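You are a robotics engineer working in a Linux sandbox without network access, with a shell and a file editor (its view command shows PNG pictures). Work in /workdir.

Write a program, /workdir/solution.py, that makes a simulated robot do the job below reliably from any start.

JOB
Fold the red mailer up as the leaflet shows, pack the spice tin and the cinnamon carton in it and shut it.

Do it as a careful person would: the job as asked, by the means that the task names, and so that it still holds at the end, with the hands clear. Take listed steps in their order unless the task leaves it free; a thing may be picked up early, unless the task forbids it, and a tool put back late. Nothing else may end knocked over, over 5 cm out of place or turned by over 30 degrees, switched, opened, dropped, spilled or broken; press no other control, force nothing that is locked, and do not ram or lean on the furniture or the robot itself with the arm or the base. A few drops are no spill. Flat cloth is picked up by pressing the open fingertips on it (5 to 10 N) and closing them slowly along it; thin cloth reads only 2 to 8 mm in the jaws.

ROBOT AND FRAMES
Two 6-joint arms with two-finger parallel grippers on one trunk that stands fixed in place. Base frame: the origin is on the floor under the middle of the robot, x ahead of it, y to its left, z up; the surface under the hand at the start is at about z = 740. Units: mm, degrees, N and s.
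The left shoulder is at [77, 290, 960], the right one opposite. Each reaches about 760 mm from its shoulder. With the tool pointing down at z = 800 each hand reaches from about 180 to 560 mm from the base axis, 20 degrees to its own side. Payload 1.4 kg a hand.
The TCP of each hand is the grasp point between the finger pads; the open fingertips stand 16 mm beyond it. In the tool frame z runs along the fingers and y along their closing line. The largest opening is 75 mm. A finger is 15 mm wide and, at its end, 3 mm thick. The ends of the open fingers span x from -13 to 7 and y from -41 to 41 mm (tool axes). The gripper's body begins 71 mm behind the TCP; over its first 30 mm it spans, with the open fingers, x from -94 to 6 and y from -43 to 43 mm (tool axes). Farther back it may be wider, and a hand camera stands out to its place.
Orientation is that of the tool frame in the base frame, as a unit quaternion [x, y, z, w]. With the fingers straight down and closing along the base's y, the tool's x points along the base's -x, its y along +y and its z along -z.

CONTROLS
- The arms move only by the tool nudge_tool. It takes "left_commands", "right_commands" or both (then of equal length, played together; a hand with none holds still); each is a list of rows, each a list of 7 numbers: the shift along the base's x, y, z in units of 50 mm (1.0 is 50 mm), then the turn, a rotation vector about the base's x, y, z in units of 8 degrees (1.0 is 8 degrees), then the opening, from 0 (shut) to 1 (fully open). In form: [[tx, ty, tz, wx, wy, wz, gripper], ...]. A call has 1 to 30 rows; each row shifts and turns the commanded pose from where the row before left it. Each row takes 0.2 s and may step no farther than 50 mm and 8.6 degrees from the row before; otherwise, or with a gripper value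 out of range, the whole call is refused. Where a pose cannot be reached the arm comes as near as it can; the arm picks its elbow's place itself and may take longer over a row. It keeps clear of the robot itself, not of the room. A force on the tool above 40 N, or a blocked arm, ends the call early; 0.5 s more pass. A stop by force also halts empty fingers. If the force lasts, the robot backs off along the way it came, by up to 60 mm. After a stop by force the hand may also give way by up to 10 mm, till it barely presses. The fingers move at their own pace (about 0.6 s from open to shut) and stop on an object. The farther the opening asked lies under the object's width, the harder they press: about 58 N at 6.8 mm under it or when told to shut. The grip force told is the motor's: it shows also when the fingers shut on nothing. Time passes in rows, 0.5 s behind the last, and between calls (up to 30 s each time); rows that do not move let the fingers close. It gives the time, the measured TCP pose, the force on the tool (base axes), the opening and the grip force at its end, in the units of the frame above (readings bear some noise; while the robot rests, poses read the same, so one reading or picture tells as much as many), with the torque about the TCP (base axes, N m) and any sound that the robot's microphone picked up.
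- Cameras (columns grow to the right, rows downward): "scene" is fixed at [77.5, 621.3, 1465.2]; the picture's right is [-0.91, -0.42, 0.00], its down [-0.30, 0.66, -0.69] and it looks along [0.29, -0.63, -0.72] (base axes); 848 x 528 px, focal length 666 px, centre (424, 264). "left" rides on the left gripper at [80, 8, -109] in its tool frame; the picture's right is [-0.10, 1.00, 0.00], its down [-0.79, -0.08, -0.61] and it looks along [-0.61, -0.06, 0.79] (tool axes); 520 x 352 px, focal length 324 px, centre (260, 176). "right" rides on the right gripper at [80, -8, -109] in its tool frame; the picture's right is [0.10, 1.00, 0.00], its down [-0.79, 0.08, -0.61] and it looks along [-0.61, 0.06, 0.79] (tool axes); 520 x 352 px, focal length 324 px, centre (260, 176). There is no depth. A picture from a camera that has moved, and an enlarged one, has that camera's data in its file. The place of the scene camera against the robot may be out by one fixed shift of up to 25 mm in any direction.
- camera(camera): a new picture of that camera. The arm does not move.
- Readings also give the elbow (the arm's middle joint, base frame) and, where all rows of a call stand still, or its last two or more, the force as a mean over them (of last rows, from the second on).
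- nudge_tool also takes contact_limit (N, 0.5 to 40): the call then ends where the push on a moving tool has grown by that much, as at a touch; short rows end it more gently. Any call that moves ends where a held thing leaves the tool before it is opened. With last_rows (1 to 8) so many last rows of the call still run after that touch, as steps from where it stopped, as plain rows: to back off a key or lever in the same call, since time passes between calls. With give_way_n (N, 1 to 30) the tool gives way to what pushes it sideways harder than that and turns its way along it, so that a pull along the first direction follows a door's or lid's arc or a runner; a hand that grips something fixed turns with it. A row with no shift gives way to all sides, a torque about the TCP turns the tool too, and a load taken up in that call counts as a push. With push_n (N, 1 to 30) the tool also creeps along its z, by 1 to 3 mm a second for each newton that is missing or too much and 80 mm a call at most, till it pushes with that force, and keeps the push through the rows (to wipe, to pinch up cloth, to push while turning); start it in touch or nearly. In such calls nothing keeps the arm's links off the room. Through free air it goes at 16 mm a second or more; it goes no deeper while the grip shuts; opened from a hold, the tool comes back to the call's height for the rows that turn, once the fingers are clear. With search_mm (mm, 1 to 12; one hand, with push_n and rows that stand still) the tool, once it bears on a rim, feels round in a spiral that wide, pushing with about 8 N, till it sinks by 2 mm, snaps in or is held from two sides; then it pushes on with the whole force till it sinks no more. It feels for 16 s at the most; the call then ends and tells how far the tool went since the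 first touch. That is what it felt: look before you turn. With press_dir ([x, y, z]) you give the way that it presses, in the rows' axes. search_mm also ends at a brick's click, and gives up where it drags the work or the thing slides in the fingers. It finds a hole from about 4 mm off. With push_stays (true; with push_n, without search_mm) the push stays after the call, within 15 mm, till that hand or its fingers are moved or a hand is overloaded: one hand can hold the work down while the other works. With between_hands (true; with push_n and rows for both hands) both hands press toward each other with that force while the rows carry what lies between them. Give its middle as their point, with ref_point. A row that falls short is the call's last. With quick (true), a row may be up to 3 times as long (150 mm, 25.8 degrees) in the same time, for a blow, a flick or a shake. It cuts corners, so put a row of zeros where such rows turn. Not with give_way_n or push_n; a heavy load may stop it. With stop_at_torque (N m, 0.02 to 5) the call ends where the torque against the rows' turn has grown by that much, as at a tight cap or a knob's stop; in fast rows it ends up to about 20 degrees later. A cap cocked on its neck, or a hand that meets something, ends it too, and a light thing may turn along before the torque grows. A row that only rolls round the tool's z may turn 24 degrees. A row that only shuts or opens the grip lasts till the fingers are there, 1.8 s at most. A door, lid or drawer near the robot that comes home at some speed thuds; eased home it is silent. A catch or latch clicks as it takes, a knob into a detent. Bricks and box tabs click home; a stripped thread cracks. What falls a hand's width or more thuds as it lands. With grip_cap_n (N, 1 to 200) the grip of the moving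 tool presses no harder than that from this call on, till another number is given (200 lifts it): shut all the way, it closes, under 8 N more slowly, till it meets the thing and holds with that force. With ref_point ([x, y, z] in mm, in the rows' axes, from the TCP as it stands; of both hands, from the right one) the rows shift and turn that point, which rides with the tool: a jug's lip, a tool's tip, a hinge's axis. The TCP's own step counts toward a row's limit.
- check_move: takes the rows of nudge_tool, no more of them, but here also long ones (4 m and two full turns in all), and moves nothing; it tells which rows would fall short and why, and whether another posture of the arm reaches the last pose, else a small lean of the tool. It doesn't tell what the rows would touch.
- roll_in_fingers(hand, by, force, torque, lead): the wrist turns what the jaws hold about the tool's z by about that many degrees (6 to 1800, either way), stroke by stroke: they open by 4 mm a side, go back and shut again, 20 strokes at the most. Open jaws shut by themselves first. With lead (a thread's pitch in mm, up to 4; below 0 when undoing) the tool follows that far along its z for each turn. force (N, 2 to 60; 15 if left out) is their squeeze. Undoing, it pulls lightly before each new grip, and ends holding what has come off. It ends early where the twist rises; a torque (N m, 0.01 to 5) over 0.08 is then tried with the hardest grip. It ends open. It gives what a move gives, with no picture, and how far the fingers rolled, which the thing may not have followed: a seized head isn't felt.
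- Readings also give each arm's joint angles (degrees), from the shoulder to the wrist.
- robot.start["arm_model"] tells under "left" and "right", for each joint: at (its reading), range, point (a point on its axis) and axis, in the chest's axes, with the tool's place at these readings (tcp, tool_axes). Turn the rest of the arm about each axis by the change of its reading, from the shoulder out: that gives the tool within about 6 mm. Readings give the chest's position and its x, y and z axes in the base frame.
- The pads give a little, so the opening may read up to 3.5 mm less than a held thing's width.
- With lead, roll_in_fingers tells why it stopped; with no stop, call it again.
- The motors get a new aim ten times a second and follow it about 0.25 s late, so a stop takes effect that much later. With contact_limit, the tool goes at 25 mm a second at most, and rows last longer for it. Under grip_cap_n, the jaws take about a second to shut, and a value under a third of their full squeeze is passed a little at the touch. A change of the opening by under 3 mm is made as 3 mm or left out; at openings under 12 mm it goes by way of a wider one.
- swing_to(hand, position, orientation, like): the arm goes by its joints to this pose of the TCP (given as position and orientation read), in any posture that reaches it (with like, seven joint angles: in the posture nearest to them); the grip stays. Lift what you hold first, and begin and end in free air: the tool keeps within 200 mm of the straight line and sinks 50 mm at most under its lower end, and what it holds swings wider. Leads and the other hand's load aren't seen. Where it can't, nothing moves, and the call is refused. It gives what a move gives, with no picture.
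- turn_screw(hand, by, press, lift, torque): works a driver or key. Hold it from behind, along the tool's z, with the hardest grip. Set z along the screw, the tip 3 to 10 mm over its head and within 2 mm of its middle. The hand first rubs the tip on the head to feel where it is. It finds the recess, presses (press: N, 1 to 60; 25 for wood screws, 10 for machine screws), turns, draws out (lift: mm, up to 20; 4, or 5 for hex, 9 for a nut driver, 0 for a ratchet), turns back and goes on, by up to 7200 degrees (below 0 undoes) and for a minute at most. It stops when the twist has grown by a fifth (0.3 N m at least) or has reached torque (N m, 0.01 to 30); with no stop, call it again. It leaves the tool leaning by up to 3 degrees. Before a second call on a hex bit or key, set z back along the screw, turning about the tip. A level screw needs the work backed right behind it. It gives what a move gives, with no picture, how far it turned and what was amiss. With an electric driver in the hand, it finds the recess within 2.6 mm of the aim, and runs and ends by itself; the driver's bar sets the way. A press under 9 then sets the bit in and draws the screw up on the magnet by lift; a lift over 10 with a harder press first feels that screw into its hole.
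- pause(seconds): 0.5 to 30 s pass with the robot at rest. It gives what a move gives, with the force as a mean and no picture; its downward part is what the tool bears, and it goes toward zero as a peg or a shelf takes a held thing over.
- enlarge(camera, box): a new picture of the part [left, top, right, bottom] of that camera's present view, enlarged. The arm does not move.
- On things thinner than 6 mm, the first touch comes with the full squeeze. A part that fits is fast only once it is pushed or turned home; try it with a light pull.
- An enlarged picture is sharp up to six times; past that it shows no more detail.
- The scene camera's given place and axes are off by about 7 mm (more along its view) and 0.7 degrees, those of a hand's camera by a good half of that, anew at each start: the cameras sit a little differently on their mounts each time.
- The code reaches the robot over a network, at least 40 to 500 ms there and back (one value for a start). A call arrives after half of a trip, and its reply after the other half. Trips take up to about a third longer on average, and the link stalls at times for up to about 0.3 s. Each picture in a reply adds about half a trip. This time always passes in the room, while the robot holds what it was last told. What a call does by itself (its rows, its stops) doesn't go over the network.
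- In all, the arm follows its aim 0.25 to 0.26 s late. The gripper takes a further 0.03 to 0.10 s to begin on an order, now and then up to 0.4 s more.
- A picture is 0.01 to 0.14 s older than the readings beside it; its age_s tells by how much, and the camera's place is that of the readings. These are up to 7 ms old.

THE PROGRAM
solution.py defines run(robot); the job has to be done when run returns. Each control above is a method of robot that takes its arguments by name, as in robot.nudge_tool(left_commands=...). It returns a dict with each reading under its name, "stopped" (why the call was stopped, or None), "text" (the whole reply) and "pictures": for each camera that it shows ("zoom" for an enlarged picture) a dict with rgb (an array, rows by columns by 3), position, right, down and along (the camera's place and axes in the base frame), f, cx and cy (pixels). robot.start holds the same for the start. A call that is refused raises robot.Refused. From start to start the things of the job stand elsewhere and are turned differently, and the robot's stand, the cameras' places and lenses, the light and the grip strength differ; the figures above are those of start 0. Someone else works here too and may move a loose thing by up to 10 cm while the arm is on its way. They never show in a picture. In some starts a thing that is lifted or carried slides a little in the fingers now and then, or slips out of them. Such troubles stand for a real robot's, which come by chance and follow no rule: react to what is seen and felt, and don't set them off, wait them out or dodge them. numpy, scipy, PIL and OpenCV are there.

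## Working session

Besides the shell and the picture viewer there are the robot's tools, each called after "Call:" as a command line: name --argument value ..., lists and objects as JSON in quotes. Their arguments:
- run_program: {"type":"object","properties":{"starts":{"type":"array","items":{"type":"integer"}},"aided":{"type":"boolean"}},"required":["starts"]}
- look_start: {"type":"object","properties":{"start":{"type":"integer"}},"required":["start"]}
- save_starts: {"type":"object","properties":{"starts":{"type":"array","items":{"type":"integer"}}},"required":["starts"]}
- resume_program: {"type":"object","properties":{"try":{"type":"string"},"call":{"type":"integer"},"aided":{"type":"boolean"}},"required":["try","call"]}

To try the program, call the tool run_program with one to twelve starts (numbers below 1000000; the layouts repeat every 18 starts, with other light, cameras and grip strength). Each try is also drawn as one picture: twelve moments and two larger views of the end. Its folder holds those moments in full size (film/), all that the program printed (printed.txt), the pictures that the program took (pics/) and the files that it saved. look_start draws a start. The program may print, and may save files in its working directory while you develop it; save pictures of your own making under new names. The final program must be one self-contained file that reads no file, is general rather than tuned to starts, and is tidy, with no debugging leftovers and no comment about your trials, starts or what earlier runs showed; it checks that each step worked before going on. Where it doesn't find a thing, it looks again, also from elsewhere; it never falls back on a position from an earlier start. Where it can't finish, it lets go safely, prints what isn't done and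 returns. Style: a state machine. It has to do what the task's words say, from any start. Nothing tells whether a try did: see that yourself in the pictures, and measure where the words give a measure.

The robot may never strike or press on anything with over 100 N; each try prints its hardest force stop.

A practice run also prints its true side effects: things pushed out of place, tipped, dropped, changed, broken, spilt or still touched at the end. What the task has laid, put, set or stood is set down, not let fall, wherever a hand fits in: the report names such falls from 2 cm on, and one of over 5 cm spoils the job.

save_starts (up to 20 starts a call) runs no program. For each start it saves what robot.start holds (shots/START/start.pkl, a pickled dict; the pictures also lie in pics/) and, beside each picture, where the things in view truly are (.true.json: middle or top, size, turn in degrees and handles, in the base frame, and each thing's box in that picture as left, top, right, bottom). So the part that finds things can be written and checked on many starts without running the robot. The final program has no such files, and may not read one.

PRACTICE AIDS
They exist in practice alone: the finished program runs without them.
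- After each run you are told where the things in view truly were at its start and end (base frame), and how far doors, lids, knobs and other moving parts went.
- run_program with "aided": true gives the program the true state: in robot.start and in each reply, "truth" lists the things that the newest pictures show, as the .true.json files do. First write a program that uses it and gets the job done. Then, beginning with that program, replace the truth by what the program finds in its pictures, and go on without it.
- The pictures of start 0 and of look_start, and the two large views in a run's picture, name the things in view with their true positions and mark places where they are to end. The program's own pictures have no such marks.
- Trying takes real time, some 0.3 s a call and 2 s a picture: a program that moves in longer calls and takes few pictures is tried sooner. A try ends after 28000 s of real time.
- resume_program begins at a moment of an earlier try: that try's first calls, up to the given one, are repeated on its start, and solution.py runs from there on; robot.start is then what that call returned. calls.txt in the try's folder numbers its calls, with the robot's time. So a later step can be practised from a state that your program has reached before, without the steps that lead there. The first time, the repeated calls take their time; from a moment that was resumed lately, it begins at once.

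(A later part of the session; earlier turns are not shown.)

View /workdir/pics/m.png

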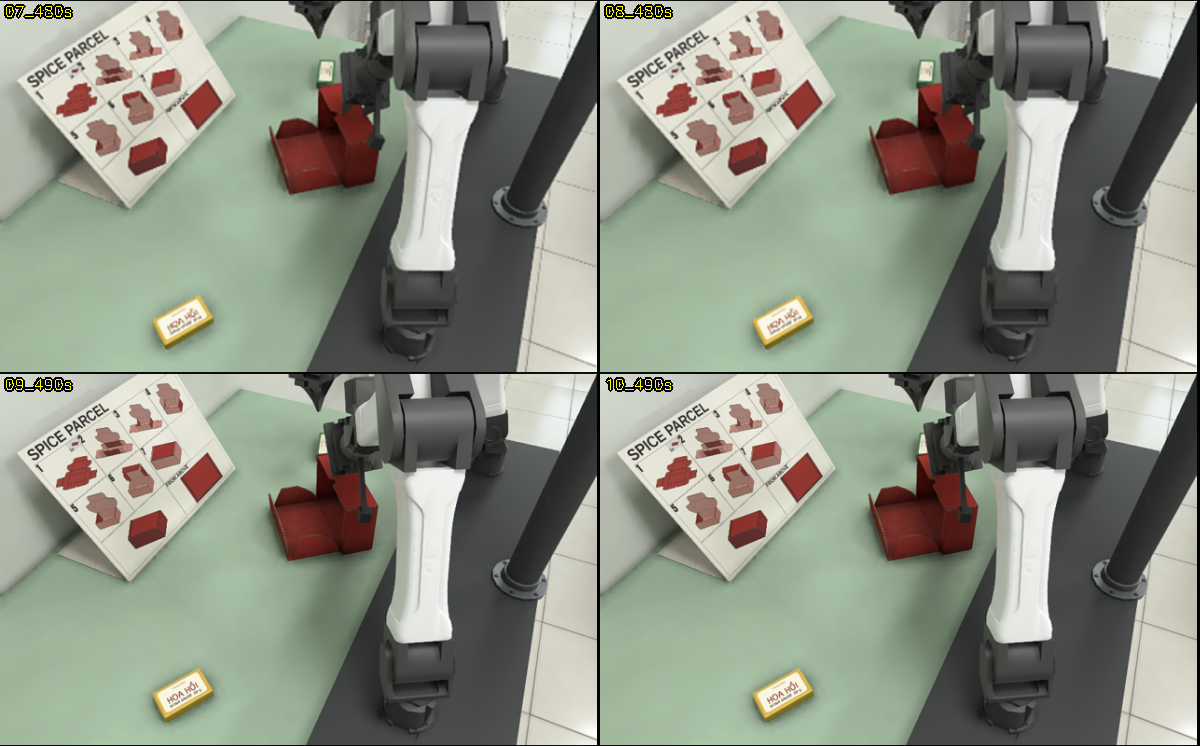

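```bash
cd /workdir; ls; wc -l src/*.py dev/*.py dev/*.sh; cat src/e_job.py
```

```text
dev
pics
runs
shots
solution.py
src
start0
   176 src/a_geometry.py
   294 src/b_vision.py
   166 src/c_motion.py
   567 src/e_job.py
    16 dev/a1.py
    24 dev/a2.py
    21 dev/a3.py
    11 dev/a4.py
    18 dev/a5.py
    30 dev/a6.py
    31 dev/a7.py
    45 dev/a8.py
     9 dev/a9.py
    14 dev/build.py
    28 dev/cl.py
    20 dev/e1.py
    19 dev/e2.py
    28 dev/e3.py
    23 dev/e4.py
    19 dev/e5.py
    30 dev/e6.py
    40 dev/geo0.py
    19 dev/hand.py
    91 dev/harness.py
     9 dev/ld.py
   133 dev/lib0.py
    14 dev/mk.py
    73 dev/mock.py
    19 dev/model.py
    23 dev/mont.py
    57 dev/pnp.py
    16 dev/rect.py
    18 dev/t1.py
     8 dev/w.py
    21 dev/x1.py
    14 dev/x2.py
    26 dev/x3.py
    10 dev/x4.py
     5 dev/x5.py
    20 dev/x6.py
     1 dev/x7.py
    18 dev/mk2.sh
     4 dev/tr.sh
  2228 total


# ---------------------------------------------------------------- hand poses in the mailer's frame
# Poses are written for the left hand; `Job.at` mirrors them for the right.

HOLD = 4
BENCH = vec(385, 0, 0)
FLIP = np.diag([1.0, -1, 1, 1])


def flat_hand(lean, swing=0.0, forward=0.0):
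    """Fingers closing along v and camera to the front; tipped to the front, leant out, then swung round to the front."""
    return rot(Z, swing) @ rot(X, -lean) @ rot(Y, -forward) @ DOWN


def edge_hand(lean, forward=0.0):
    """Fingers closing along u and camera to the side; leant out to the side, then to the front."""
    return rot(Y, -forward) @ rot(X, -lean) @ frame(-Z, Y)


def overhand(lean):
    """Like edge_hand, but with the camera on the inner side, where the fingers have their straight edge."""
    return edge_hand(lean) @ rot(Z, 180)


def tip_at(point, rotation, tip=TIP):
    return pose(np.asarray(point, float) - rotation @ tip, rotation)


def finger(rotation, direction, opening=OPEN):
    """The tip, in the tool's frame, of the finger that lies farther in this direction."""
    return TIP + np.sign(rotation[:, 1] @ direction) * opening / 2 * Y


def standing(u, v, rotation):
    """The pose with the fingertips' lower corner on the card."""
    return tip_at((u, v, CARD), rotation, vec(0.5 - 5.5 * np.sign(rotation[2, 0]), 0, TIP[2]))


def front_hold(angle, radius):
    """The pose that pinches the front wall, standing at this angle, with the fingertips this far from its crease."""
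    return about(vec(-HALF_DEPTH, 0, CARD / 2), Y, angle - 90) @ tip_at((-HALF_DEPTH, 58, radius), edge_hand(30))


def upright_by(angle):
    """The direction that is tipped by this angle from straight up toward the front."""
    return vec(-sin(angle), 0, cos(angle))


def on_lid(angle, radius, v, out=CARD / 2):
    """A point on the outside of the lid, lowered by this angle, this far from its hinge."""
    return vec(HALF_DEPTH, v, HEIGHT + CARD / 2) + radius * upright_by(angle) + out * upright_by(angle - 90)


def raised(T, height):
    return pose(height * Z) @ T


def down(newtons):
    return -newtons * Z


# ---------------------------------------------------------------- the job

class Job:
    def __init__(self, robot):
        self.rig = Rig(robot)

    @property
    def belief(self):
        return self.rig.belief

    def at(self, hand, T):
        return self.belief.box @ (T if hand == "left" else FLIP @ T @ FLIP)

    def towards(self, hand, direction):
        return self.belief.box[:3, :3] @ (vec(1, SIGN[hand], 1) * direction)

    def room(self, hand, poses):
        return min(room(hand, self.at(hand, T)) for T in poses)

    def easiest(self, hand, options, poses):
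        """The first option whose poses are within easy reach, or else the one that comes nearest to that."""
        return max(options, key=lambda option: min(self.room(hand, poses(option)), 10))

    def unturned(self, hand):
        """The turn that takes most of the mailer's heading out of a hand's pose."""
        return rot(Z, -0.6 * SIGN[hand] * self.belief.place[2])

    def go(self, hand, *poses, **options):
        return self.rig.path(hand).to(*[self.at(hand, T) for T in poses], **options)

    def press(self, hand, T, newtons, grip=SHUT):
        """The path that comes down gently on the card at T and presses on it."""
        return (self.go(hand, raised(T, 70), grip=grip).to(self.at(hand, raised(T, 12)))
                .to(self.at(hand, raised(T, -2)), step=5).to(self.at(hand, T), push=down(newtons)))

    def braced(self, path):
        """Plays one hand's path while the other, which holds the mailer down, counters its sideways push."""
        T, opening, force = self.rig.row[OTHER[path.hand]]
        rows = [(T, opening, force * Z - push * (1, 1, 0)) for _, _, push in path.rows]
        self.rig.run(path, Path(OTHER[path.hand], rows[-1], rows))

    def rise(self, hand, height):
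        path = self.rig.path(hand)
        return path.to(path.last[0]).to(raised(path.last[0], height))

    def lookout(self, hand):
        return tip_at((0, 215, 160), self.unturned(hand) @ edge_hand(4))

    def inspect(self, hands=HANDS, shift=6, **expected):
        """Looks at the mailer and measures its place and the creases named, each given as (expected, least, most)."""
        belief, ranges = self.belief, {name.replace("_", " "): angles for name, angles in expected.items()}
        for name, (angle, _, _) in ranges.items():
            belief.expect_angle(name, angle, 5)
        views = [self.rig.look(hand) for hand in hands]
        belief.expect_place(belief.place, shift, shift / 3)
        for _ in range(2):
            if shift > 8:
                belief.expect_place(belief.search_place(views, belief.place, 42, 18), 6, 2)
            for name, (_, least, most) in ranges.items():
                belief.scan_angle(views, name, np.arange(least, most + 1, 4.0))
        return [belief.fit(view) for view in views]

    def look_over(self, **options):
        self.rig.run(*[self.go(hand, self.lookout(hand), grip=SHUT) for hand in HANDS])
        return self.inspect(**options)

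    def prise(self, hand, flap, edge, outward, camera_side, tip_back, most):
        """One open finger pins the card, the other pinches a flat flap's edge and rocks it up; it stays a little raised."""
        rig, gap = self.rig, 6
        upright = rot(np.cross(Z, camera_side), tip_back) @ frame(-Z, camera_side)
        pin, bite = edge + (gap - OPEN) * outward + CARD * Z, OPEN - gap

        def rocked(angle, opening=OPEN):
            return tip_at(pin, rot(np.cross(outward, Z), angle) @ upright, finger(upright, -outward, opening) + 4 * X)

        most = next((a for a in range(most, 16, -4) if self.room(hand, [rocked(a)]) > 5), 16)
        rig.run(self.go(hand, raised(rocked(0), 100), raised(rocked(0), 60), grip=OPEN))
        self.inspect([hand], 8)
        for attempt in range(5):
            rig.run(self.go(hand, raised(rocked(-2), 12), step=25))
            trim = pose(rig.lag(hand) * (1, 1, 0))
            for level, angle in ((-2.2 - 0.8 * (attempt % 2), 20), (-1.0, most)):
                def pinching(tilt, opening):
                    return trim @ self.at(hand, rocked(tilt, opening))

                path = rig.path(hand).to(pinching(level, OPEN), step=5, push=rig.row[hand][2])
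                path.to(path.last[0], push=down(12)).to(pinching(level, bite), push=down(12), grip=bite - 3).stay(0.8)
                path.to(pinching(0.5, bite), push=down(12), grip=bite - 22, turn=1.5)
                path.to(pinching(angle, bite - angle / 8), push=down(12)).stay(0.2)
                rig.try_run(path, grip_cap_n=7)
                rig.try_run(rig.path(hand).stay(0.4, grip=OPEN).to(pinching(angle / 2, OPEN), push=down(6)))
            rig.run(self.rise(hand, 15).to(self.at(hand, raised(rocked(0), 60))), grip_cap_n=200)
            self.inspect([hand], 4, **{flap: (9, 0, 60)})
            if self.belief.angles[flap] > 7:
                return
        raise Snag(f"the {flap} does not come off the table")

    # ------------------------------------------------------------ states

    def survey(self):
        rig, belief = self.rig, self.belief
        rig.run(*[rig.path(hand).to(pose((340, SIGN[hand] * 140, 1000), DOWN), grip=OPEN) for hand in HANDS])
        views = [rig.look(hand) for hand in HANDS] + [rig.look("scene")]
        for view in views[:2]:
            belief.sight_fingertips(view)
        belief.expect_place(belief.search_place(views, (380, 0, 0), 224, 54), 40, 10)
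        for view in views:
            belief.fit(view, belief.search_place([view], belief.place, 42, 6))
        nearest = min(solid[..., 0].min() for solid in folded_slabs(belief.box, {}))
        self.bench = vec(max(405, nearest + 130), 0, 0)
        return "prise_wing"

    def draw_near(self):
        """Both hands press lightly on the floor and draw the blank toward the robot."""
        spot, pull = standing(-5, 68, edge_hand(33)), pose(-50 * X)
        self.rig.run(*[self.press(hand, spot, 6).to(pull @ self.at(hand, spot), step=6, push=down(6) - 3 * X).stay(0.2)
                       .to(pull @ self.at(hand, raised(spot, 60))) for hand in HANDS])
        self.belief.expect_place(self.belief.place - (35, 0, 0), 20, 5)
        self.look_over(shift=20)
        return "prise_wing"

    def prise_wing(self):
        hand = min(HANDS, key=lambda side: np.linalg.norm(self.at(side, pose((190, 143, 0)))[:2, 3] - (77, SIGN[side] * 290)))
        back = next((b for b in (5, 12, 20) if self.room(hand, [tip_at((190, 110, 12), flat_hand(-a, 0, b)) for a in (0, 22)]) > 5), None)
        if back is None:
            return "draw_near"
        self.worker = hand
        self.rig.run(*[self.go(side, tip_at((-10, 130, 150), self.unturned(side) @ edge_hand(15))) for side in HANDS])
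        self.prise(hand, hand + " wing", vec(190, 143.3, 0), Y, -X, back, 40)
        return "raise_back"

    def raise_back(self):
        """The lower open finger slides under the raised wing and swings the lid and the back wall up."""
        rig, hand, holder = self.rig, self.worker, OTHER[self.worker]
        fan = next((f for f in (0, 10, 20, 30, 40) if self.room(hand, [tip_at((195, 100, 32), flat_hand(54, 0, f))]) > 12), 48)

        def scoop(angle, v, z=0):
            rotation = rot(Y, -0.35 * angle) @ flat_hand(54, 0, fan * (1 - angle / 130))
            return tip_at((HALF_DEPTH + 133 * cos(angle), v, z + 133 * sin(angle)), rotation, finger(rotation, -Z))

        rig.run(self.go(hand, scoop(0, 156, 70), scoop(0, 156, 15), grip=OPEN),
                self.press(holder, standing(-25, 55, self.unturned(holder) @ edge_hand(28)), 14))
        rig.run(self.go(hand, scoop(0, 154, 3), step=5).to(self.at(hand, scoop(0, 130, 3)), self.at(hand, scoop(0, 102, 6)), step=8))
        rig.run(self.go(hand, scoop(8, 96), scoop(18, 90), scoop(30, 85), step=12))
        rig.run(self.go(hand, *[scoop(a, 85) for a in (45, 60, 72, 84, 94)], step=30).stay(1.5))
        rig.run(self.go(hand, *[scoop(a, 85) for a in (76, 56, 36)], scoop(36, 170)))
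        rig.run(self.rise(holder, 60), self.go(hand, tip_at((90, 190, 150), flat_hand(40, 20))))
        self.look_over(shift=12, back=(45, 0, 72), lid=(5, -8, 32), **{hand + " wing": (20, 0, 60)})
        return "stand_back"

    def bend_back(self, newtons):
        """A fingertip behind the lid bends the back wall over the floor, then presses on the wall itself with this force."""
        rig, hand, holder = self.rig, self.worker, OTHER[self.worker]
        first = self.belief.angles["back"] - 18

        def behind(angle, v=65, radius=None, swings=None, lean=50):
            swing = np.interp(angle, (first, 135), swings or (first_swing, last_swing))
            radius = radius or np.interp(angle, (30, 70, 100, 135), (110, 125, 125, 90))
            return tip_at((HALF_DEPTH + radius * cos(angle), v, radius * sin(angle)), flat_hand(lean, swing))

        first_swing = self.easiest(hand, (0, 15, 30, 45), lambda s: [behind(first, v, None, (s, s)) for v in (65, 175)])
        last_swing = self.easiest(hand, (0, -15, -30, -45), lambda s: [behind(150, 65, None, (s, s))])
        stand = self.easiest(holder, [standing(-8, 188, rot(Z, s) @ edge_hand(38)) for s in (0, 10, -10, 20, -20, 30, -30)],
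                             lambda T: [T, raised(T, 70)])
        rig.run(self.go(hand, tip_at((50, 190, 140), flat_hand(30, first_swing)), behind(first, 175), grip=SHUT),
                self.press(holder, stand, 22, grip=OPEN))
        path = self.go(hand, *[behind(a) for a in np.linspace(first, 135, 7)], step=30)
        if newtons:
            path.to(self.at(hand, behind(133, 72, 50, lean=56)), step=10, push=down(5)).stay(0.4)
            path.to(self.at(hand, behind(146, 72, 53, lean=56)), push=self.towards(hand, newtons * vec(-0.15, 0, -1)))
        self.braced(path)
        rig.wait(6 if newtons else 1)
        if newtons:
            self.braced(self.go(hand, behind(140, 72, 53, lean=56), push=down(6))
                        .to(*[self.at(hand, behind(a, 78, 50, lean=62)) for a in (115, 92, 66)], self.at(hand, behind(62, 185, 56, lean=62)), step=20))
        else:
            self.braced(self.go(hand, *[behind(a) for a in (120, 105, 85, 64)], behind(64, 180)))
        rig.run(self.rise(holder, 60), self.go(hand, tip_at((60, 210, 130), flat_hand(40, first_swing))))
        self.look_over(shift=12, back=(85 if newtons else 70, 0, 100), lid=(5, -8, 32), **{hand + " wing": (25, 0, 60)},
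                       **{side + " back ear": (-8, -40, 8) for side in HANDS if newtons})

    def stand_back(self):
        self.bend_back(0)
        return "centre"

    def crease_back(self):
        """The side walls only roll over the back ears if the back wall stands all but upright by itself."""
        self.bend_back(21)
        return "lean_back"

    def wing_hold(self, hand, **angles):
        """The pose that pinches a wing of the lid, folded as it is now but for the angles given."""
        angles = {**self.belief.angles, "wing": min(self.belief.angles[hand + " wing"], 20), **angles}
        wing = panel_poses({**angles, "left wing": angles["wing"]})["left wing"]
        return wing @ tip_at((188, 108, CARD / 2), rot(Y, 90) @ edge_hand(50))

    def take_wing(self, hand, beside):
        hold = self.wing_hold(hand)
        self.rig.run(self.go(hand, pose((-50, 30, 0)) @ hold @ pose(-60 * Z), hold @ pose(-60 * Z), grip=OPEN), beside)
        self.rig.run(self.go(hand, hold, step=25).stay(1.0, grip=SHUT))
        return hold

    def leave_wing(self, hand, hold):
        outside = hold @ pose(-60 * Z)
        self.rig.run(self.rig.path(hand).stay(0.4, grip=OPEN).to(self.at(hand, outside), self.at(hand, pose((-60, 30, 0)) @ outside)))

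    def lean_back(self):
        """Straightens the raised wing and eases the lid back, both out of the way of the work on the walls."""
        rig, hand, holder = self.rig, self.worker, OTHER[self.worker]
        self.take_wing(hand, self.press(holder, standing(-20, 188, edge_hand(38)), 14, grip=OPEN))
        straight = self.wing_hold(hand, back=95, wing=-10)
< truncated lines 326-349 >
...ss(holder, standing(-15, 58, edge_hand(40)), 24))
        self.prise(hand, "front", vec(-124, 60, 0), -X, Y, 20, 28)
        rotation = self.easiest(hand, [edge_hand(25, forward) for forward in (42, 36, 30)],
                                lambda R: [tip_at((-134, 58, 5), R, finger(R, -X))])

        def behind(angle, radius):
            return tip_at((-HALF_DEPTH - radius * cos(angle), 58, radius * sin(angle)), rotation, finger(rotation, -X))

        path = self.go(hand, raised(behind(4, 74), 50), raised(behind(4, 74), 10)).to(self.at(hand, behind(4, 72)), step=5)
        path.to(self.at(hand, behind(5, 56)), step=8)
        for angle in (18, 35, 52, 70, 84, 96):
            path.to(self.at(hand, behind(angle, np.interp(angle, (18, 60), (53, 48)))), step=6,
                    push=self.towards(hand, min(4 + angle / 9, 9) * vec(sin(angle), 0, cos(angle))))
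        self.braced(path.stay(1.6))
        self.braced(self.go(hand, behind(70, 50), behind(45, 52), front_hold(70, 28), grip=66, step=12))
        rig.run(self.rise(holder, 90))
        rig.run(self.go(hand, front_hold(70, 26), push=down(4)).stay(1.0, grip=SHUT))
        rig.run(self.go(hand, *[front_hold(a, 26) for a in (92, 104)], push=down(5)), self.go(holder, raised(front_hold(86, 26), 70) @ pose(-60 * Z), self.lookout(holder)))
        rig.wait(3)
        self.belief.expect_place(BENCH, 8, 3)
        rig.run(self.go(hand, front_hold(86, 26), push=down(3), step=10).to(self.at(hand, front_hold(86, 26)), push=down(18)))
        self.belief.expect_angle("front", 86, 0.5)
        self.inspect([holder], 8, back=(72, 56, 96))
        return "right_ears"

    def hold_front(self, hand, angle=86):
        """Pinches the front wall upright and presses the mailer down on the table."""
        rig, hold = self.rig, front_hold(angle, 26)
        rig.run(self.go(hand, raised(hold, 80), grip=40).to(self.at(hand, hold), step=25).stay(1.0, grip=SHUT)
                .to(self.at(hand, hold), push=down(18)))

    def release_front(self, hand):
        path = self.rig.path(hand)
        self.rig.run(path.to(path.last[0]).stay(0.6, grip=40).to(raised(path.last[0], 80)))

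    def fold_ears(self, hand):
        """A fingertip bends both ears of one side well past square."""
        rig = self.rig
        for wall, end in (("front", -1), ("back", 1)):
            def behind(angle, radius=43, gap=4):
                sway = np.interp(angle, (20, 60, 100, 130), (6, 0, 2, 10)) if wall == "back" else 0
                swing = np.interp(angle, (10, 120), (10, 42) if wall == "back" else (0, 18))
                hinge, radius = vec(end * HALF_DEPTH + sway, 95, 31), radius - 5 * (angle > 110)
                return tip_at(hinge + radius * vec(-end * sin(angle), cos(angle), 0) + gap * vec(end * cos(angle), sin(angle), 0),
                              flat_hand(57, swing))

            start = behind(0, 40, 36 if wall == "front" else 50)
            path = self.go(hand, pose((0, 60, 30)) @ start, grip=SHUT).to(self.at(hand, start), step=30)
            for angle in (10, 35, 60, 80, 100, 122, 145):
                path.to(self.at(hand, behind(angle)), step=14, push=self.towards(hand, -3 * vec(end * cos(angle), sin(angle), 0)))
            rig.run(path)
            rig.wait(HOLD)
            missed = np.linalg.norm(rig.lag(hand)) > 18
            rig.run(self.go(hand, behind(115), behind(85), behind(65, 44, 20), tip_at((end * 10, 185, 50), flat_hand(57, 10))))
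            if missed:
                raise Snag(f"the {hand} {wall} ear did not fold")
            self.belief.expect_angle(f"{hand} {wall} ear", 88, 3)
        rig.run(self.go(hand, self.lookout(hand)))
        self.inspect([hand], back=(72, 56, 96))

    def prop_back(self, hand):
        def behind(u, v=85):
            return tip_at((u, v, 34), flat_hand(67, 2))

        self.rig.run(self.go(hand, raised(behind(60, 205), 50), behind(104, 170), behind(104), grip=SHUT)
                     .to(self.at(hand, behind(62)), step=12, push=self.towards(hand, -6 * X)).stay(1.0)
                     .to(self.at(hand, behind(95)), self.at(hand, behind(90, 185)), self.at(hand, raised(behind(30, 205), 40))))

    def right_ears(self):
        self.fold_ears("right")
        return "left_ears"

    def left_ears(self):
        self.hold_front("right")
        self.release_front("left")
        self.fold_ears("left")
        return "left_wall"

    def roll_wall(self, hand):
        """Swings a side flap up and rolls it over the ears with one finger while the other keeps the outer wall upright."""
        rig, holder, u = self.rig, OTHER[hand], -22
        held = rig.row[holder][0]
        tilted = about(self.at(holder, pose((0, HALF_WIDTH, 0)))[:3, 3], SIGN[hand] * self.belief.box[:3, 0], 10) @ held

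        def jaws(v, z, lean, opening):
            rotation = flat_hand(lean, 0, 22)
            return self.at(hand, tip_at((u, v, z), rotation, finger(rotation, -Y, opening)))

        def pushing(newtons, angle):
            return self.towards(hand, newtons * vec(0, -sin(angle), cos(angle)))

        rig.run(rig.path(holder).to(held, push=down(3)).to(tilted, turn=3, push=down(3)),
                rig.path(hand).to(jaws(246, 110, 45, 0), jaws(246, 30, 45, 0), grip=SHUT).to(jaws(244, 12, 45, 0), step=10))
        rig.run(rig.path(hand).to(jaws(203, 12, 48, 0), step=12))
        rig.run(rig.path(holder).to(held, turn=3, push=down(3)).to(held, push=down(18)))
        path = rig.path(hand)
        for angle, opening in ((15, 0), (30, 0), (45, 0), (62, 58), (78, 58), (92, 58)):
            path.to(jaws(HALF_WIDTH + 105 * cos(angle), 105 * sin(angle), 50, opening), step=12, grip=opening, push=pushing(2.5, angle))
        rig.run(path)
        path = rig.path(hand)
        for roll, lean, opening, newtons in ((22, 56, 58, 4), (45, 56, 59, 5), (68, 46, 59, 5), (90, 32, 57, 4), (106, 25, 53, 4),
                                             (122, 17, 46, 4), (137, 9, 38, 3), (152, 2, 29, 2), (163, 2, 20, 0), (172, 5, 13, 0)):
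            v, z = vec(95, 66) + 44 * vec(-sin(roll), cos(roll)) + 4 * vec(cos(roll), sin(roll))
            path.to(jaws(v, z, lean, opening), step=6, turn=4, grip=opening, push=pushing(newtons, 90 + min(roll, 90)))
            if roll in (45, 90, 122, 152):
                rig.run(path)
                path = rig.path(hand)
        rig.run(path.to(jaws(90, 25, 7, 9), turn=3, grip=SHUT).stay(1.2))
        if rig.width(hand) > 13:
            rig.run(rig.path(hand).to(jaws(90, 27, 13, 9), turn=3).stay(0.8))
        clicks = rig.clicks
        rig.run(rig.path(hand).to(jaws(91, 26, 0, 9), turn=3, push=down(12)), grip_cap_n=32)
        for lean in (-7, -14, -20):
            rig.run(rig.path(hand).to(jaws(91, 26, lean, 9 - 0.4 * lean), turn=3, push=down(12)).stay(0.4))
        rig.run(rig.path(hand).to(jaws(91, 28, -8, 12), turn=3).stay(0.6, grip=36).to(jaws(78, 110, 0, 36), step=30), grip_cap_n=200)
        for name in ("outer", "top", "inner"):
            self.belief.expect_angle(f"{hand} {name}", 90, 0.3)
        for wall in ("front", "back"):
            self.belief.expect_angle(f"{hand} {wall} ear", 90, 0.3)

    def left_wall(self):
        self.prop_back("left")
        self.roll_wall("left")
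        return "right_wall"

    def right_wall(self):
        self.hold_front("left")
        self.release_front("right")
        self.roll_wall("right")
        self.release_front("left")
        self.look_over(back=(85, 68, 96))
        return "fold_tuck"

    def look_at_lid(self, **expected):
        self.rig.run(*[self.go(hand, tip_at((10, 215, 215), edge_hand(14)), grip=SHUT) for hand in HANDS])
        self.inspect(shift=12, **expected)

    def turning_over(self):
        return tip_at((10, 225, 165), flat_hand(25))

    def fold_tuck(self):
        """One hand pinches the upright lid while a fingertip of the other bends the tuck flap over."""
        rig, hand, holder = self.rig, "right", "left"
        hold = tip_at((HALF_DEPTH, 58, 132), overhand(60))
        outside = hold @ pose(-105 * Z)

        crease = vec(HALF_DEPTH, 25, HEIGHT + LID + CARD / 2)

        def jaws(tip, opening, forward=0):
            rotation = edge_hand(55, forward)
            return tip_at(tip, rotation, finger(rotation, -X, opening))

        def given():
            return rig.tool(holder) @ inv(self.at(holder, hold))

        rig.run(self.go(holder, self.turning_over(), outside, grip=50), self.go(hand, jaws(crease + (35, 130, 46), 0), grip=SHUT))
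        rig.run(self.go(holder, hold, step=25).stay(1.0, grip=SHUT))
        rig.run(self.go(hand, jaws(crease + (35, 0, 46), 0), jaws(crease + (12, 0, 46), 0, 5), step=20))
        angle, newtons = 0, 5
        for _ in range(18):
            goal = min(angle + 20, 102)
            tip = crease + np.interp(goal, (20, 70), (45, 37)) * upright_by(goal) + 3 * upright_by(goal - 90)
            opening = max(HALF_DEPTH + 8 - tip[0], 0)
            T = self.at(hand, jaws(tip, opening, np.interp(goal, (20, 70), (5, -12))))
            self.braced(rig.path(hand).to(given() @ T, step=8, grip=opening, push=self.towards(hand, newtons * upright_by(goal + 90))))
            u, _, z = apply(inv(given() @ self.belief.box) @ rig.tool(hand), finger(T[:3, :3], -X, rig.width(hand))) - crease
            angle, before = (np.degrees(np.arctan2(-u, z)) + 90) % 360 - 86, angle
            newtons = np.clip(newtons + (14 - (angle - before)) / 8, 3, 11)
            DEV.log(f"angle {angle:.0f} r {np.hypot(u, z):.0f} N {newtons:.1f}")
            if not 20 < np.hypot(u, z) < 62:
                raise Snag("the fingertip slid off the tuck flap")
            if angle > 92:
                break
        free = jaws(crease + (-30, 0, 60), opening, -5)
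        self.braced(rig.path(hand).to(given() @ self.at(hand, free), step=12).to(self.at(hand, free @ pose(-110 * Z))))
        rig.run(rig.path(holder).stay(0.6, grip=50).to(*[self.at(holder, T) for T in (outside, self.turning_over())]))
        self.look_at_lid(tuck=(55, 0, 120), lid=(0, -20, 20))
        return "right_wing"

    def fold_wing(self, hand):
        """One finger carries the wing round to the lid's front while the other stays behind the lid."""
        rig, holder = self.rig, OTHER[hand]

        def jaws(u, v, opening):
            rotation = overhand(55)
            return tip_at((u, v, 112), rotation, finger(rotation, -X, opening))

        self.hold_front(holder, 90)
        start = jaws(HALF_DEPTH + 30, 129, 0)
        path = self.go(hand, self.turning_over(), start @ pose(-70 * Z), start, grip=SHUT)
        for angle in (0, 25, 50, 75, 100, 125, 145, 160):
            u, v = vec(HALF_DEPTH, 87) + 42 * vec(-sin(angle), cos(angle)) + 4 * vec(cos(angle), sin(angle))
            opening = max(HALF_DEPTH + 8 - u, 0) if angle < 160 else 14
            path.to(self.at(hand, jaws(min(u, HALF_DEPTH + 8) if angle < 160 else 48, v, opening)), step=10, grip=opening,
                    push=self.towards(hand, -4 * sin(min(angle * 2, 90)) * (angle < 140) * vec(cos(angle), sin(angle), 0)))
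            if angle in (25, 75, 125, 160):
                rig.run(path, grip_cap_n=25)
                path = rig.path(hand)
        rig.wait(HOLD)
        free = jaws(HALF_DEPTH + 6 - OPEN, 50, OPEN)
        rig.run(self.go(hand, free, grip=OPEN, step=9).to(*[self.at(hand, T) for T in (free @ pose(-120 * Z), self.turning_over())]), grip_cap_n=200)
        self.release_front(holder)
        self.belief.expect_angle(hand + " wing", 92, 3)
        self.look_at_lid(tuck=(self.belief.angles["tuck"], 0, 120), lid=(0, -20, 20))

    def right_wing(self):
        self.fold_wing("right")
        return "left_wing"

    def left_wing(self):
        self.fold_wing("left")
        return "lower_lid"

    def lower_lid(self):
        """The fold between lid and tuck flap goes deep into the open jaws, which bear down on it and bend the lid over."""
        rig, hand = self.rig, "left"

        def cradle(lid, gap=1, back=0):
            rotation = edge_hand(35, lid)
            return tip_at(on_lid(lid, LID + CARD / 2, 55, CARD / 2 + gap), rotation, finger(rotation, X) * Y + (6, 0, back - 71))

        first = self.belief.angles["lid"]
        rig.run(self.go(hand, raised(cradle(first, 11, 125), 10), cradle(first, 11, 125), grip=OPEN))
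        rig.run(self.go(hand, cradle(first, 11, 20), step=15).to(self.at(hand, cradle(first, 3)), step=8, push=down(3)))
        for lid, newtons in ((first, 12), (12, 12), (24, 10), (36, 7), (48, 5)):
            rig.run(self.go(hand, cradle(lid), step=8, turn=4, push=down(newtons)))
        rig.run(self.go(hand, cradle(44), push=down(2)).to(self.at(hand, cradle(26, 6, 5)), turn=4).to(self.at(hand, cradle(26, 8, 125)), step=25))
        self.look_at_lid(lid=(28, 0, 64), tuck=(self.belief.angles["tuck"], 40, 120))
        return "shut_lid"

    def shut_lid(self):
        """The jaws straddle the fold between lid and tuck flap, and squeeze the flap inward as they bring the lid down."""
        rig, hand, corner = self.rig, "left", vec(4, 0, 0)

        def straddle(lid, tuck, gap=0):
            forward = np.clip(lid + tuck / 2 - 90, -15, 42)
            crease = on_lid(lid, LID, 20, 0)
            tip = crease + 34 * upright_by(lid + tuck) + CARD / 2 * upright_by(lid + tuck - 90)
            opening = ((crease - tip) @ upright_by(lid - 90) + CARD / 2 + gap) / cos(lid - forward)
            rotation = edge_hand(35, forward)
            return tip_at(tip, rotation, corner + finger(rotation, -X, opening)), opening

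        def pressing(lid, forward=-8):
            rotation = edge_hand(35, forward)
            return tip_at(on_lid(lid, 80, 20), rotation, corner + finger(rotation, X, 50))

        lid, tuck = self.belief.angles["lid"], self.belief.angles["tuck"]
        start, opening = straddle(lid, tuck, 6)
        rig.run(self.go(hand, raised(start, 50), grip=opening).to(self.at(hand, raised(start, 8)), step=12))
        for lid, tuck, gap, newtons in ((lid + 4, 92, 2, 2), (46, 106, 0, 3), (54, 112, 0, 3), (62, 112, 0, 3), (67, 110, 0, 3)):
            T, opening = straddle(lid, tuck, gap)
            rig.run(self.go(hand, T, step=6, turn=4, grip=opening, push=down(newtons)), grip_cap_n=30)
        shot("right")
        rig.run(self.go(hand, pressing(73, 10), grip=50, push=down(4)))
        rig.run(self.go(hand, pressing(82), step=6, push=down(6)))
        rig.run(self.go(hand, pressing(90), step=6, push=down(10)).stay(1.0))
        rig.run(self.go(hand, pressing(90), push=down(22)).stay(1.0))
        rig.run(self.rise(hand, 70), grip_cap_n=200)
        rig.wait(5)
        rig.run(self.go(hand, pressing(72), pressing(90), step=8, push=down(10)))
        rig.wait(30)
        rig.run(self.go(hand, pressing(80), pressing(66), step=2))
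        rig.wait(10)
        return None

    def step(self, state):
        return getattr(self, state)()

    def work(self, state="survey"):
        while state:
            state = self.step(state)
```

```bash
cd /workdir; cat src/a_geometry.py src/c_motion.py
```

```text
import copy
import re

import cv2
import numpy as np
from scipy.spatial.transform import Rotation

# ---------------------------------------------------------------- geometry (mm, degrees)

X, Y, Z = np.eye(3)
TABLE = 740.0
HANDS = ("left", "right")
SIGN = {"left": 1, "right": -1}
OTHER = {"left": "right", "right": "left"}


def vec(*values):
    return np.array(values, float)


def unit(v):
    return np.asarray(v, float) / np.linalg.norm(v)


def sin(degrees):
    return np.sin(np.radians(degrees))


def cos(degrees):
    return np.cos(np.radians(degrees))


def rot(axis, degrees):
    return cv2.Rodrigues(np.asarray(axis, float) * np.radians(degrees))[0]


def turn_between(a, b):
    """Rotation vector, in degrees, that turns pose a into pose b."""
    return Rotation.from_matrix(b[:3, :3] @ a[:3, :3].T).as_rotvec(degrees=True)


def pose(position=(0, 0, 0), rotation=np.eye(3)):
    T = np.eye(4)
    T[:3, :3], T[:3, 3] = rotation, position
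    return T


def inv(T):
    return pose(-T[:3, 3] @ T[:3, :3], T[:3, :3].T)


def apply(T, points):
    return np.asarray(points, float) @ T[:3, :3].T + T[:3, 3]


def about(point, axis, degrees):
    R = rot(axis, degrees)
    return pose(point - R @ point, R)


def twist(six):
    return pose(six[:3], rot(six[3:], 1.0))


def frame(z, x):
    z = unit(z)
    x = unit(x - z * np.dot(x, z))
    return np.column_stack([x, np.cross(z, x), z])


def blend(a, b, share):
    return pose(a[:3, 3] + share * (b[:3, 3] - a[:3, 3]), rot(turn_between(a, b), share) @ a[:3, :3])


DOWN = frame(-Z, -X)

# ---------------------------------------------------------------- the arms

JOINT_LOW = vec(-148, -88, 2, -88, 2, -118)
JOINT_HIGH = vec(173, 118, 175, 88, 178, 118)
UPPER_ARM, FOREARM, WRIST_LINK = 264.0, 252.24, 73.9


def arm_posture(hand, T):
    """For a tool pose: the room left to the nearest limit, and a point on and the axis of each joint."""
    mirror = vec(1, SIGN[hand], 1)
    x, z = T[:3, 0] * mirror, T[:3, 2] * mirror
    base = vec(60, 300, 960)
    wrist = T[:3, 3] * mirror - 166.5 * z - 44 * x
    out = unit((wrist - base) * vec(1, 1, 0))
    across = vec(-out[1], out[0], 0)
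    link = unit(z - (z @ across) * across)
    normal = np.cross(link, across)
    shoulder, fore_end = base + 20 * out, wrist - WRIST_LINK * link
    r, h = (fore_end - shoulder) @ out, (fore_end - shoulder)[2]
    bend = np.arccos(np.clip((r * r + h * h - UPPER_ARM ** 2 - FOREARM ** 2) / (2 * UPPER_ARM * FOREARM), -1, 1))
    lift = np.arctan2(r, h) - np.arctan2(FOREARM * np.sin(bend), UPPER_ARM + FOREARM * np.cos(bend))
    elbow = shoulder + UPPER_ARM * (np.sin(lift) * out + np.cos(lift) * Z)
    pitch = np.arctan2(link @ out, link[2]) % (2 * np.pi)
    bend += np.radians(13.76)
    angles = np.degrees([-np.arctan2(out[1], out[0]), lift, bend, pitch - lift - bend,
                         np.arccos(-z @ across), np.arctan2(np.cross(normal, x) @ z, -normal @ x)])
    spare = min((angles - JOINT_LOW).min(), (JOINT_HIGH - angles).min(), (505 - np.hypot(r, h)) / 2)
    points = np.array([base, shoulder, elbow, fore_end, wrist, wrist]) * mirror
    axes = np.array([-Z, across, across, across, normal, -z]) * mirror * SIGN[hand]
    return spare, points, axes, angles


HULL = np.array([(x, side * y, z) for side in (1, -1)
                 for x, y, z in ((110, 20, -103), (110, 20, -131), (-94, 43, -54), (-94, 43, -101),
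                                 (6, 43, -71), (-74, 25, -195), (-14, 25, -195))])
TRUNK_FRONT, TRUNK_TOP = 158.0, 884.0


def room(hand, T):
    """How far a tool pose keeps from the arm's limits (degrees) and from the trunk's plate (2 mm to a degree)."""
    hull = apply(T, HULL)
    return min(arm_posture(hand, T)[0], np.maximum(hull[:, 0] - TRUNK_FRONT, hull[:, 2] - TRUNK_TOP).min() / 2)


# ---------------------------------------------------------------- the mailer
# Its frame lies on the table under the middle of the floor: u toward the lid, v to the left.

CARD = 2.8
HALF_DEPTH, HALF_WIDTH, HEIGHT, LID = 59.0, 98.3, 65.0, 114.5


def mirrored(half):
    return half + [(u, -v) for u, v in half[::-1] if v]


def blank_panels():
    """name: (parent, a point of its crease, its direction away from the crease, its outline), all when flat."""
    panels = {
        "floor": (None, (0, 0), (0, 0), mirrored([(59, 98.3), (-59, 98.3)])),
        "front": ("floor", (-59, 0), (-1, 0), mirrored([(-59, 95.5), (-124, 95.5), (-124, 10), (-117, 7), (-114, 0)])),
        "back": ("floor", (59, 0), (1, 0), mirrored([(124, 95.5), (59, 95.5)])),
        "lid": ("back", (124, 0), (1, 0), mirrored([(238.5, 87.8), (124, 87.8)])),
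        "tuck": ("lid", (238.5, 0), (1, 0),
                 mirrored([(296.5, 59), (294.7, 68.2), (289.5, 76), (281.7, 81.2), (272.5, 83), (238.5, 83)])),
    }
    ear = [(121.3, 95), (119.3, 125.5), (106, 150.2), (65.3, 150.2), (62, 146.7), (62, 95)]
    wing = [(231.3, 87), (211.8, 143.3), (174.5, 143.3), (160, 134.5), (148.7, 124.8), (138.5, 114.5),
            (131, 105), (127.5, 96), (127.5, 87)]
    for side, s in SIGN.items():
        for name, parent, v, outline in (
                ("front ear", "front", 95, [(-u, v) for u, v in ear]),
                ("back ear", "back", 95, ear),
                ("wing", "lid", 87, wing),
                ("outer", "floor", 98.3, [(60.2, 98.3), (60.2, 163.4), (-60.2, 163.4), (-60.2, 98.3)]),
                ("top", side + " outer", 163.4, [(56, 163.4), (56, 170.2), (-56, 170.2), (-56, 163.4)]),
                ("inner", side + " top", 170.2, [(56, 170.2), (52.7, 233.3), (-52.7, 233.3), (-56, 170.2)])):
            panels[f"{side} {name}"] = (parent, (0, s * v), (0, s), [(a, s * b) for a, b in outline])
    return {name: (parent, vec(*crease, CARD / 2), vec(*away, 0), np.array(outline, float))
            for name, (parent, crease, away, outline) in panels.items()}


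PANELS = blank_panels()
CREASES = [name for name in PANELS if name != "floor"]
CREASE_AXIS = {name: np.cross(PANELS[name][2], Z) for name in CREASES}


def panel_poses(angles):
    """Where each panel's flat coordinates lie in the mailer's frame when it is folded by these angles."""
    poses = {"floor": np.eye(4)}
    for name in CREASES:
        parent, crease = PANELS[name][:2]
        poses[name] = poses[parent] @ about(crease, CREASE_AXIS[name], angles.get(name, 0.0))
    return poses


def slab(outline, low, high):
    return np.array([[(u, v, z) for u, v in outline] for z in (low, high)], float)


SLABS = {name: slab(panel[3], 0, CARD) for name, panel in PANELS.items()}


# ---------------------------------------------------------------- moving the arms

class Snag(Exception):
    """A step did not go as planned."""


STIFFNESS = vec(80, 80, 80, 20, 15, 10)
FRICTION = vec(0.12, 0.5, 0.4, 0.2, 0.28, 0.2)
OPEN, SHUT = 75.0, 0.0
TIP = vec(2, 0, 16)


def row_size(a, b):
    return vec(np.linalg.norm(b[:3, 3] - a[:3, 3]), np.linalg.norm(turn_between(a, b)))


class Path:
    """Rows for one hand: the true pose wanted, the opening, and the force that the fingertips are to exert."""

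    def __init__(self, hand, last, rows=()):
        self.hand, self.last, self.rows = hand, last, list(rows)

    def to(self, *poses, step=42, turn=7.5, grip=None, push=(0, 0, 0)):
        for goal in poses:
            start, opening, force = self.last
            count = int(np.ceil(max(*row_size(start, goal) / (step, turn), np.linalg.norm(force - push) / 4, 1)))
            self.rows += [(blend(start, goal, share), opening if grip is None else grip, force + share * (push - force))
                          for share in np.arange(1, count + 1) / count]
            self.last = self.rows[-1]
        return self

    def stay(self, seconds, grip=None):
        self.last = (self.last[0], self.last[1] if grip is None else grip, self.last[2])
        self.rows += [self.last] * int(round(seconds / 0.2))
        return self


class Rig:
    """The two arms and their cameras, driven in true poses."""

    def __init__(self, robot):
        self.robot, self.reading = robot, dict(robot.start)
        self.belief = Belief({hand: inv(self.read(hand)) @ self.view(hand).told for hand in HANDS})
        self.aim, self.row, self.sense, self.clicks = {}, {}, {}, 0
        for hand in HANDS:
            self.restart(hand, self.width(hand))

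    def restart(self, hand, opening):
        self.aim[hand], self.sense[hand] = self.read(hand), np.zeros(6)
        self.row[hand] = (self.tool(hand), opening, np.zeros(3))

    def call(self, control, **arguments):
        reply = getattr(self.robot, control)(**arguments)
        self.clicks += str(reply.get("heard")).count("click")
        self.reading.update(reply)
        return reply

    def read(self, hand):
        return pose(self.reading[hand + "_position"], Rotation.from_quat(self.reading[hand + "_orientation"]).as_matrix())

    def tool(self, hand):
        return self.belief.true_tool(hand, self.read(hand))

    def width(self, hand):
        return self.reading[hand + "_gripper_width"]

    def lag(self, hand):
        """From where the fingertips are to where they should be."""
        return apply(self.row[hand][0], TIP) - apply(self.tool(hand), TIP)

    def view(self, camera):
        return View(camera, self.reading["pictures"][camera])

    def look(self, camera):
        self.call("camera", camera=camera)
        view = self.view(camera)
        self.belief.aim_view(view)
        return view

    def path(self, hand):
        return Path(hand, self.row[hand])

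    def aims(self, hand, rows):
        """The motors' aims for these rows: offset so that the soft joints overcome their friction and exert the force."""
        aims, sense = [], self.sense[hand]
        before = arm_posture(hand, self.belief.reading_for(hand, self.row[hand][0]))[3]
        for goal, _, force in rows:
            aim = self.belief.reading_for(hand, goal)
            _, points, axes, angles = arm_posture(hand, aim)
            sense, before = np.clip(sense + (angles - before) / 0.35, -1, 1), angles
            torques = (axes * np.cross(apply(aim, TIP) - points, force)).sum(1) / 1000
            for point, axis, offset in reversed(list(zip(points, axes, np.degrees(torques / STIFFNESS) + FRICTION * sense))):
                aim = about(point, axis, offset) @ aim
            if arm_posture(hand, aim)[0] < -7:
                raise Snag(f"the {hand} hand cannot reach {np.round(goal[:3, 3])}")
            aims.append((aim, sense))
        return aims

    def steps(self, rows):
        """The rows cut into steps that nudge_tool takes: for each the number of its row and the aims at its end."""
        plans = {hand: self.aims(hand, rows[hand]) for hand in rows}
        steps, before = [], dict(self.aim)
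        for number in range(len(next(iter(rows.values())))):
            aims = {hand: plans[hand][number][0] for hand in rows}
            parts = 1 + int(max(np.max(row_size(before[hand], aims[hand]) / (49.5, 8.5)) for hand in rows))
            steps += [(number, {hand: blend(before[hand], aims[hand], part / parts) for hand in rows})
                      for part in range(1, parts + 1)]
            before = aims
        return steps, plans

    def send(self, steps, rows, options):
        """One call of nudge_tool. Gives its reply, and how many of the steps it began."""
        before, commands = dict(self.aim), {hand: [] for hand in rows}
        for number, aims in steps:
            for hand, aim in aims.items():
                commands[hand].append([*(aim - before[hand])[:3, 3] / 50, *turn_between(before[hand], aim) / 8,
                                       rows[hand][number][1] / OPEN])
            before = aims
        reply = self.call("nudge_tool", **{hand + "_commands": np.array(commands[hand]).tolist() for hand in rows}, **options)
        short = {hand: str(reply[key]) for key in reply for hand in rows if key.startswith(hand + " hand out of reach")}
        row = re.search(r"row (\d+)", reply["stopped"] or "".join(short.values()))
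        count = min(int(row[1]), len(steps)) if row else len(steps)
        before = steps[count - 2][1] if count > 1 else dict(self.aim)
        number, aims = steps[count - 1]
        self.aim.update(aims)
        self.row.update({hand: rows[hand][number] for hand in rows})
        for hand, text in short.items():
            missing = vec(*re.search(r"short by ([\d.]+) mm and ([\d.]+) deg", text).groups())
            shares = 1 - np.minimum(missing / (row_size(before[hand], aims[hand]) + 1e-6), 1)
            self.aim[hand] = pose(blend(before[hand], aims[hand], shares[0])[:3, 3], blend(before[hand], aims[hand], shares[1])[:3, :3])
            if (missing > (14, 9)).any():
                raise Snag(f"the {hand} hand falls short: {text}")
        return reply, count

    def run(self, *paths, carrying=False, **options):
        """Plays the paths together. Card that springs out of the jaws is no reason to stop; a lost load is."""
        length = max(len(path.rows) for path in paths)
        rows = {path.hand: path.rows + [path.last] * (length - len(path.rows)) for path in paths}
        while length:
            steps, plans = self.steps(rows)
            reply, count = self.send(steps[:30], rows, options)
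            done = steps[count - 1][0] + 1
            self.sense.update({hand: plans[hand][done - 1][1] for hand in rows})
            if count < len(steps) and count == 30:
                done = steps[count][0]
            if reply["stopped"]:
                done -= 1
                rows = {hand: rows.get(hand, [self.row[hand]] * length) for hand in HANDS}
                for hand in HANDS:
                    self.restart(hand, self.row[hand][1])
                if carrying or "held thing" not in reply["stopped"]:
                    raise Snag(f"a move ended early: {reply['stopped']}")
            rows, length = {hand: rest[done:] for hand, rest in rows.items()}, length - done

    def try_run(self, path, **options):
        """Plays a path that may well end early; the other hand then takes up its hold again."""
        hold = self.path(OTHER[path.hand]).stay(0.2)
        try:
            self.run(path, **options)
        except Snag:
            self.run(hold)

    def wait(self, seconds):
        self.call("pause", seconds=seconds)
```

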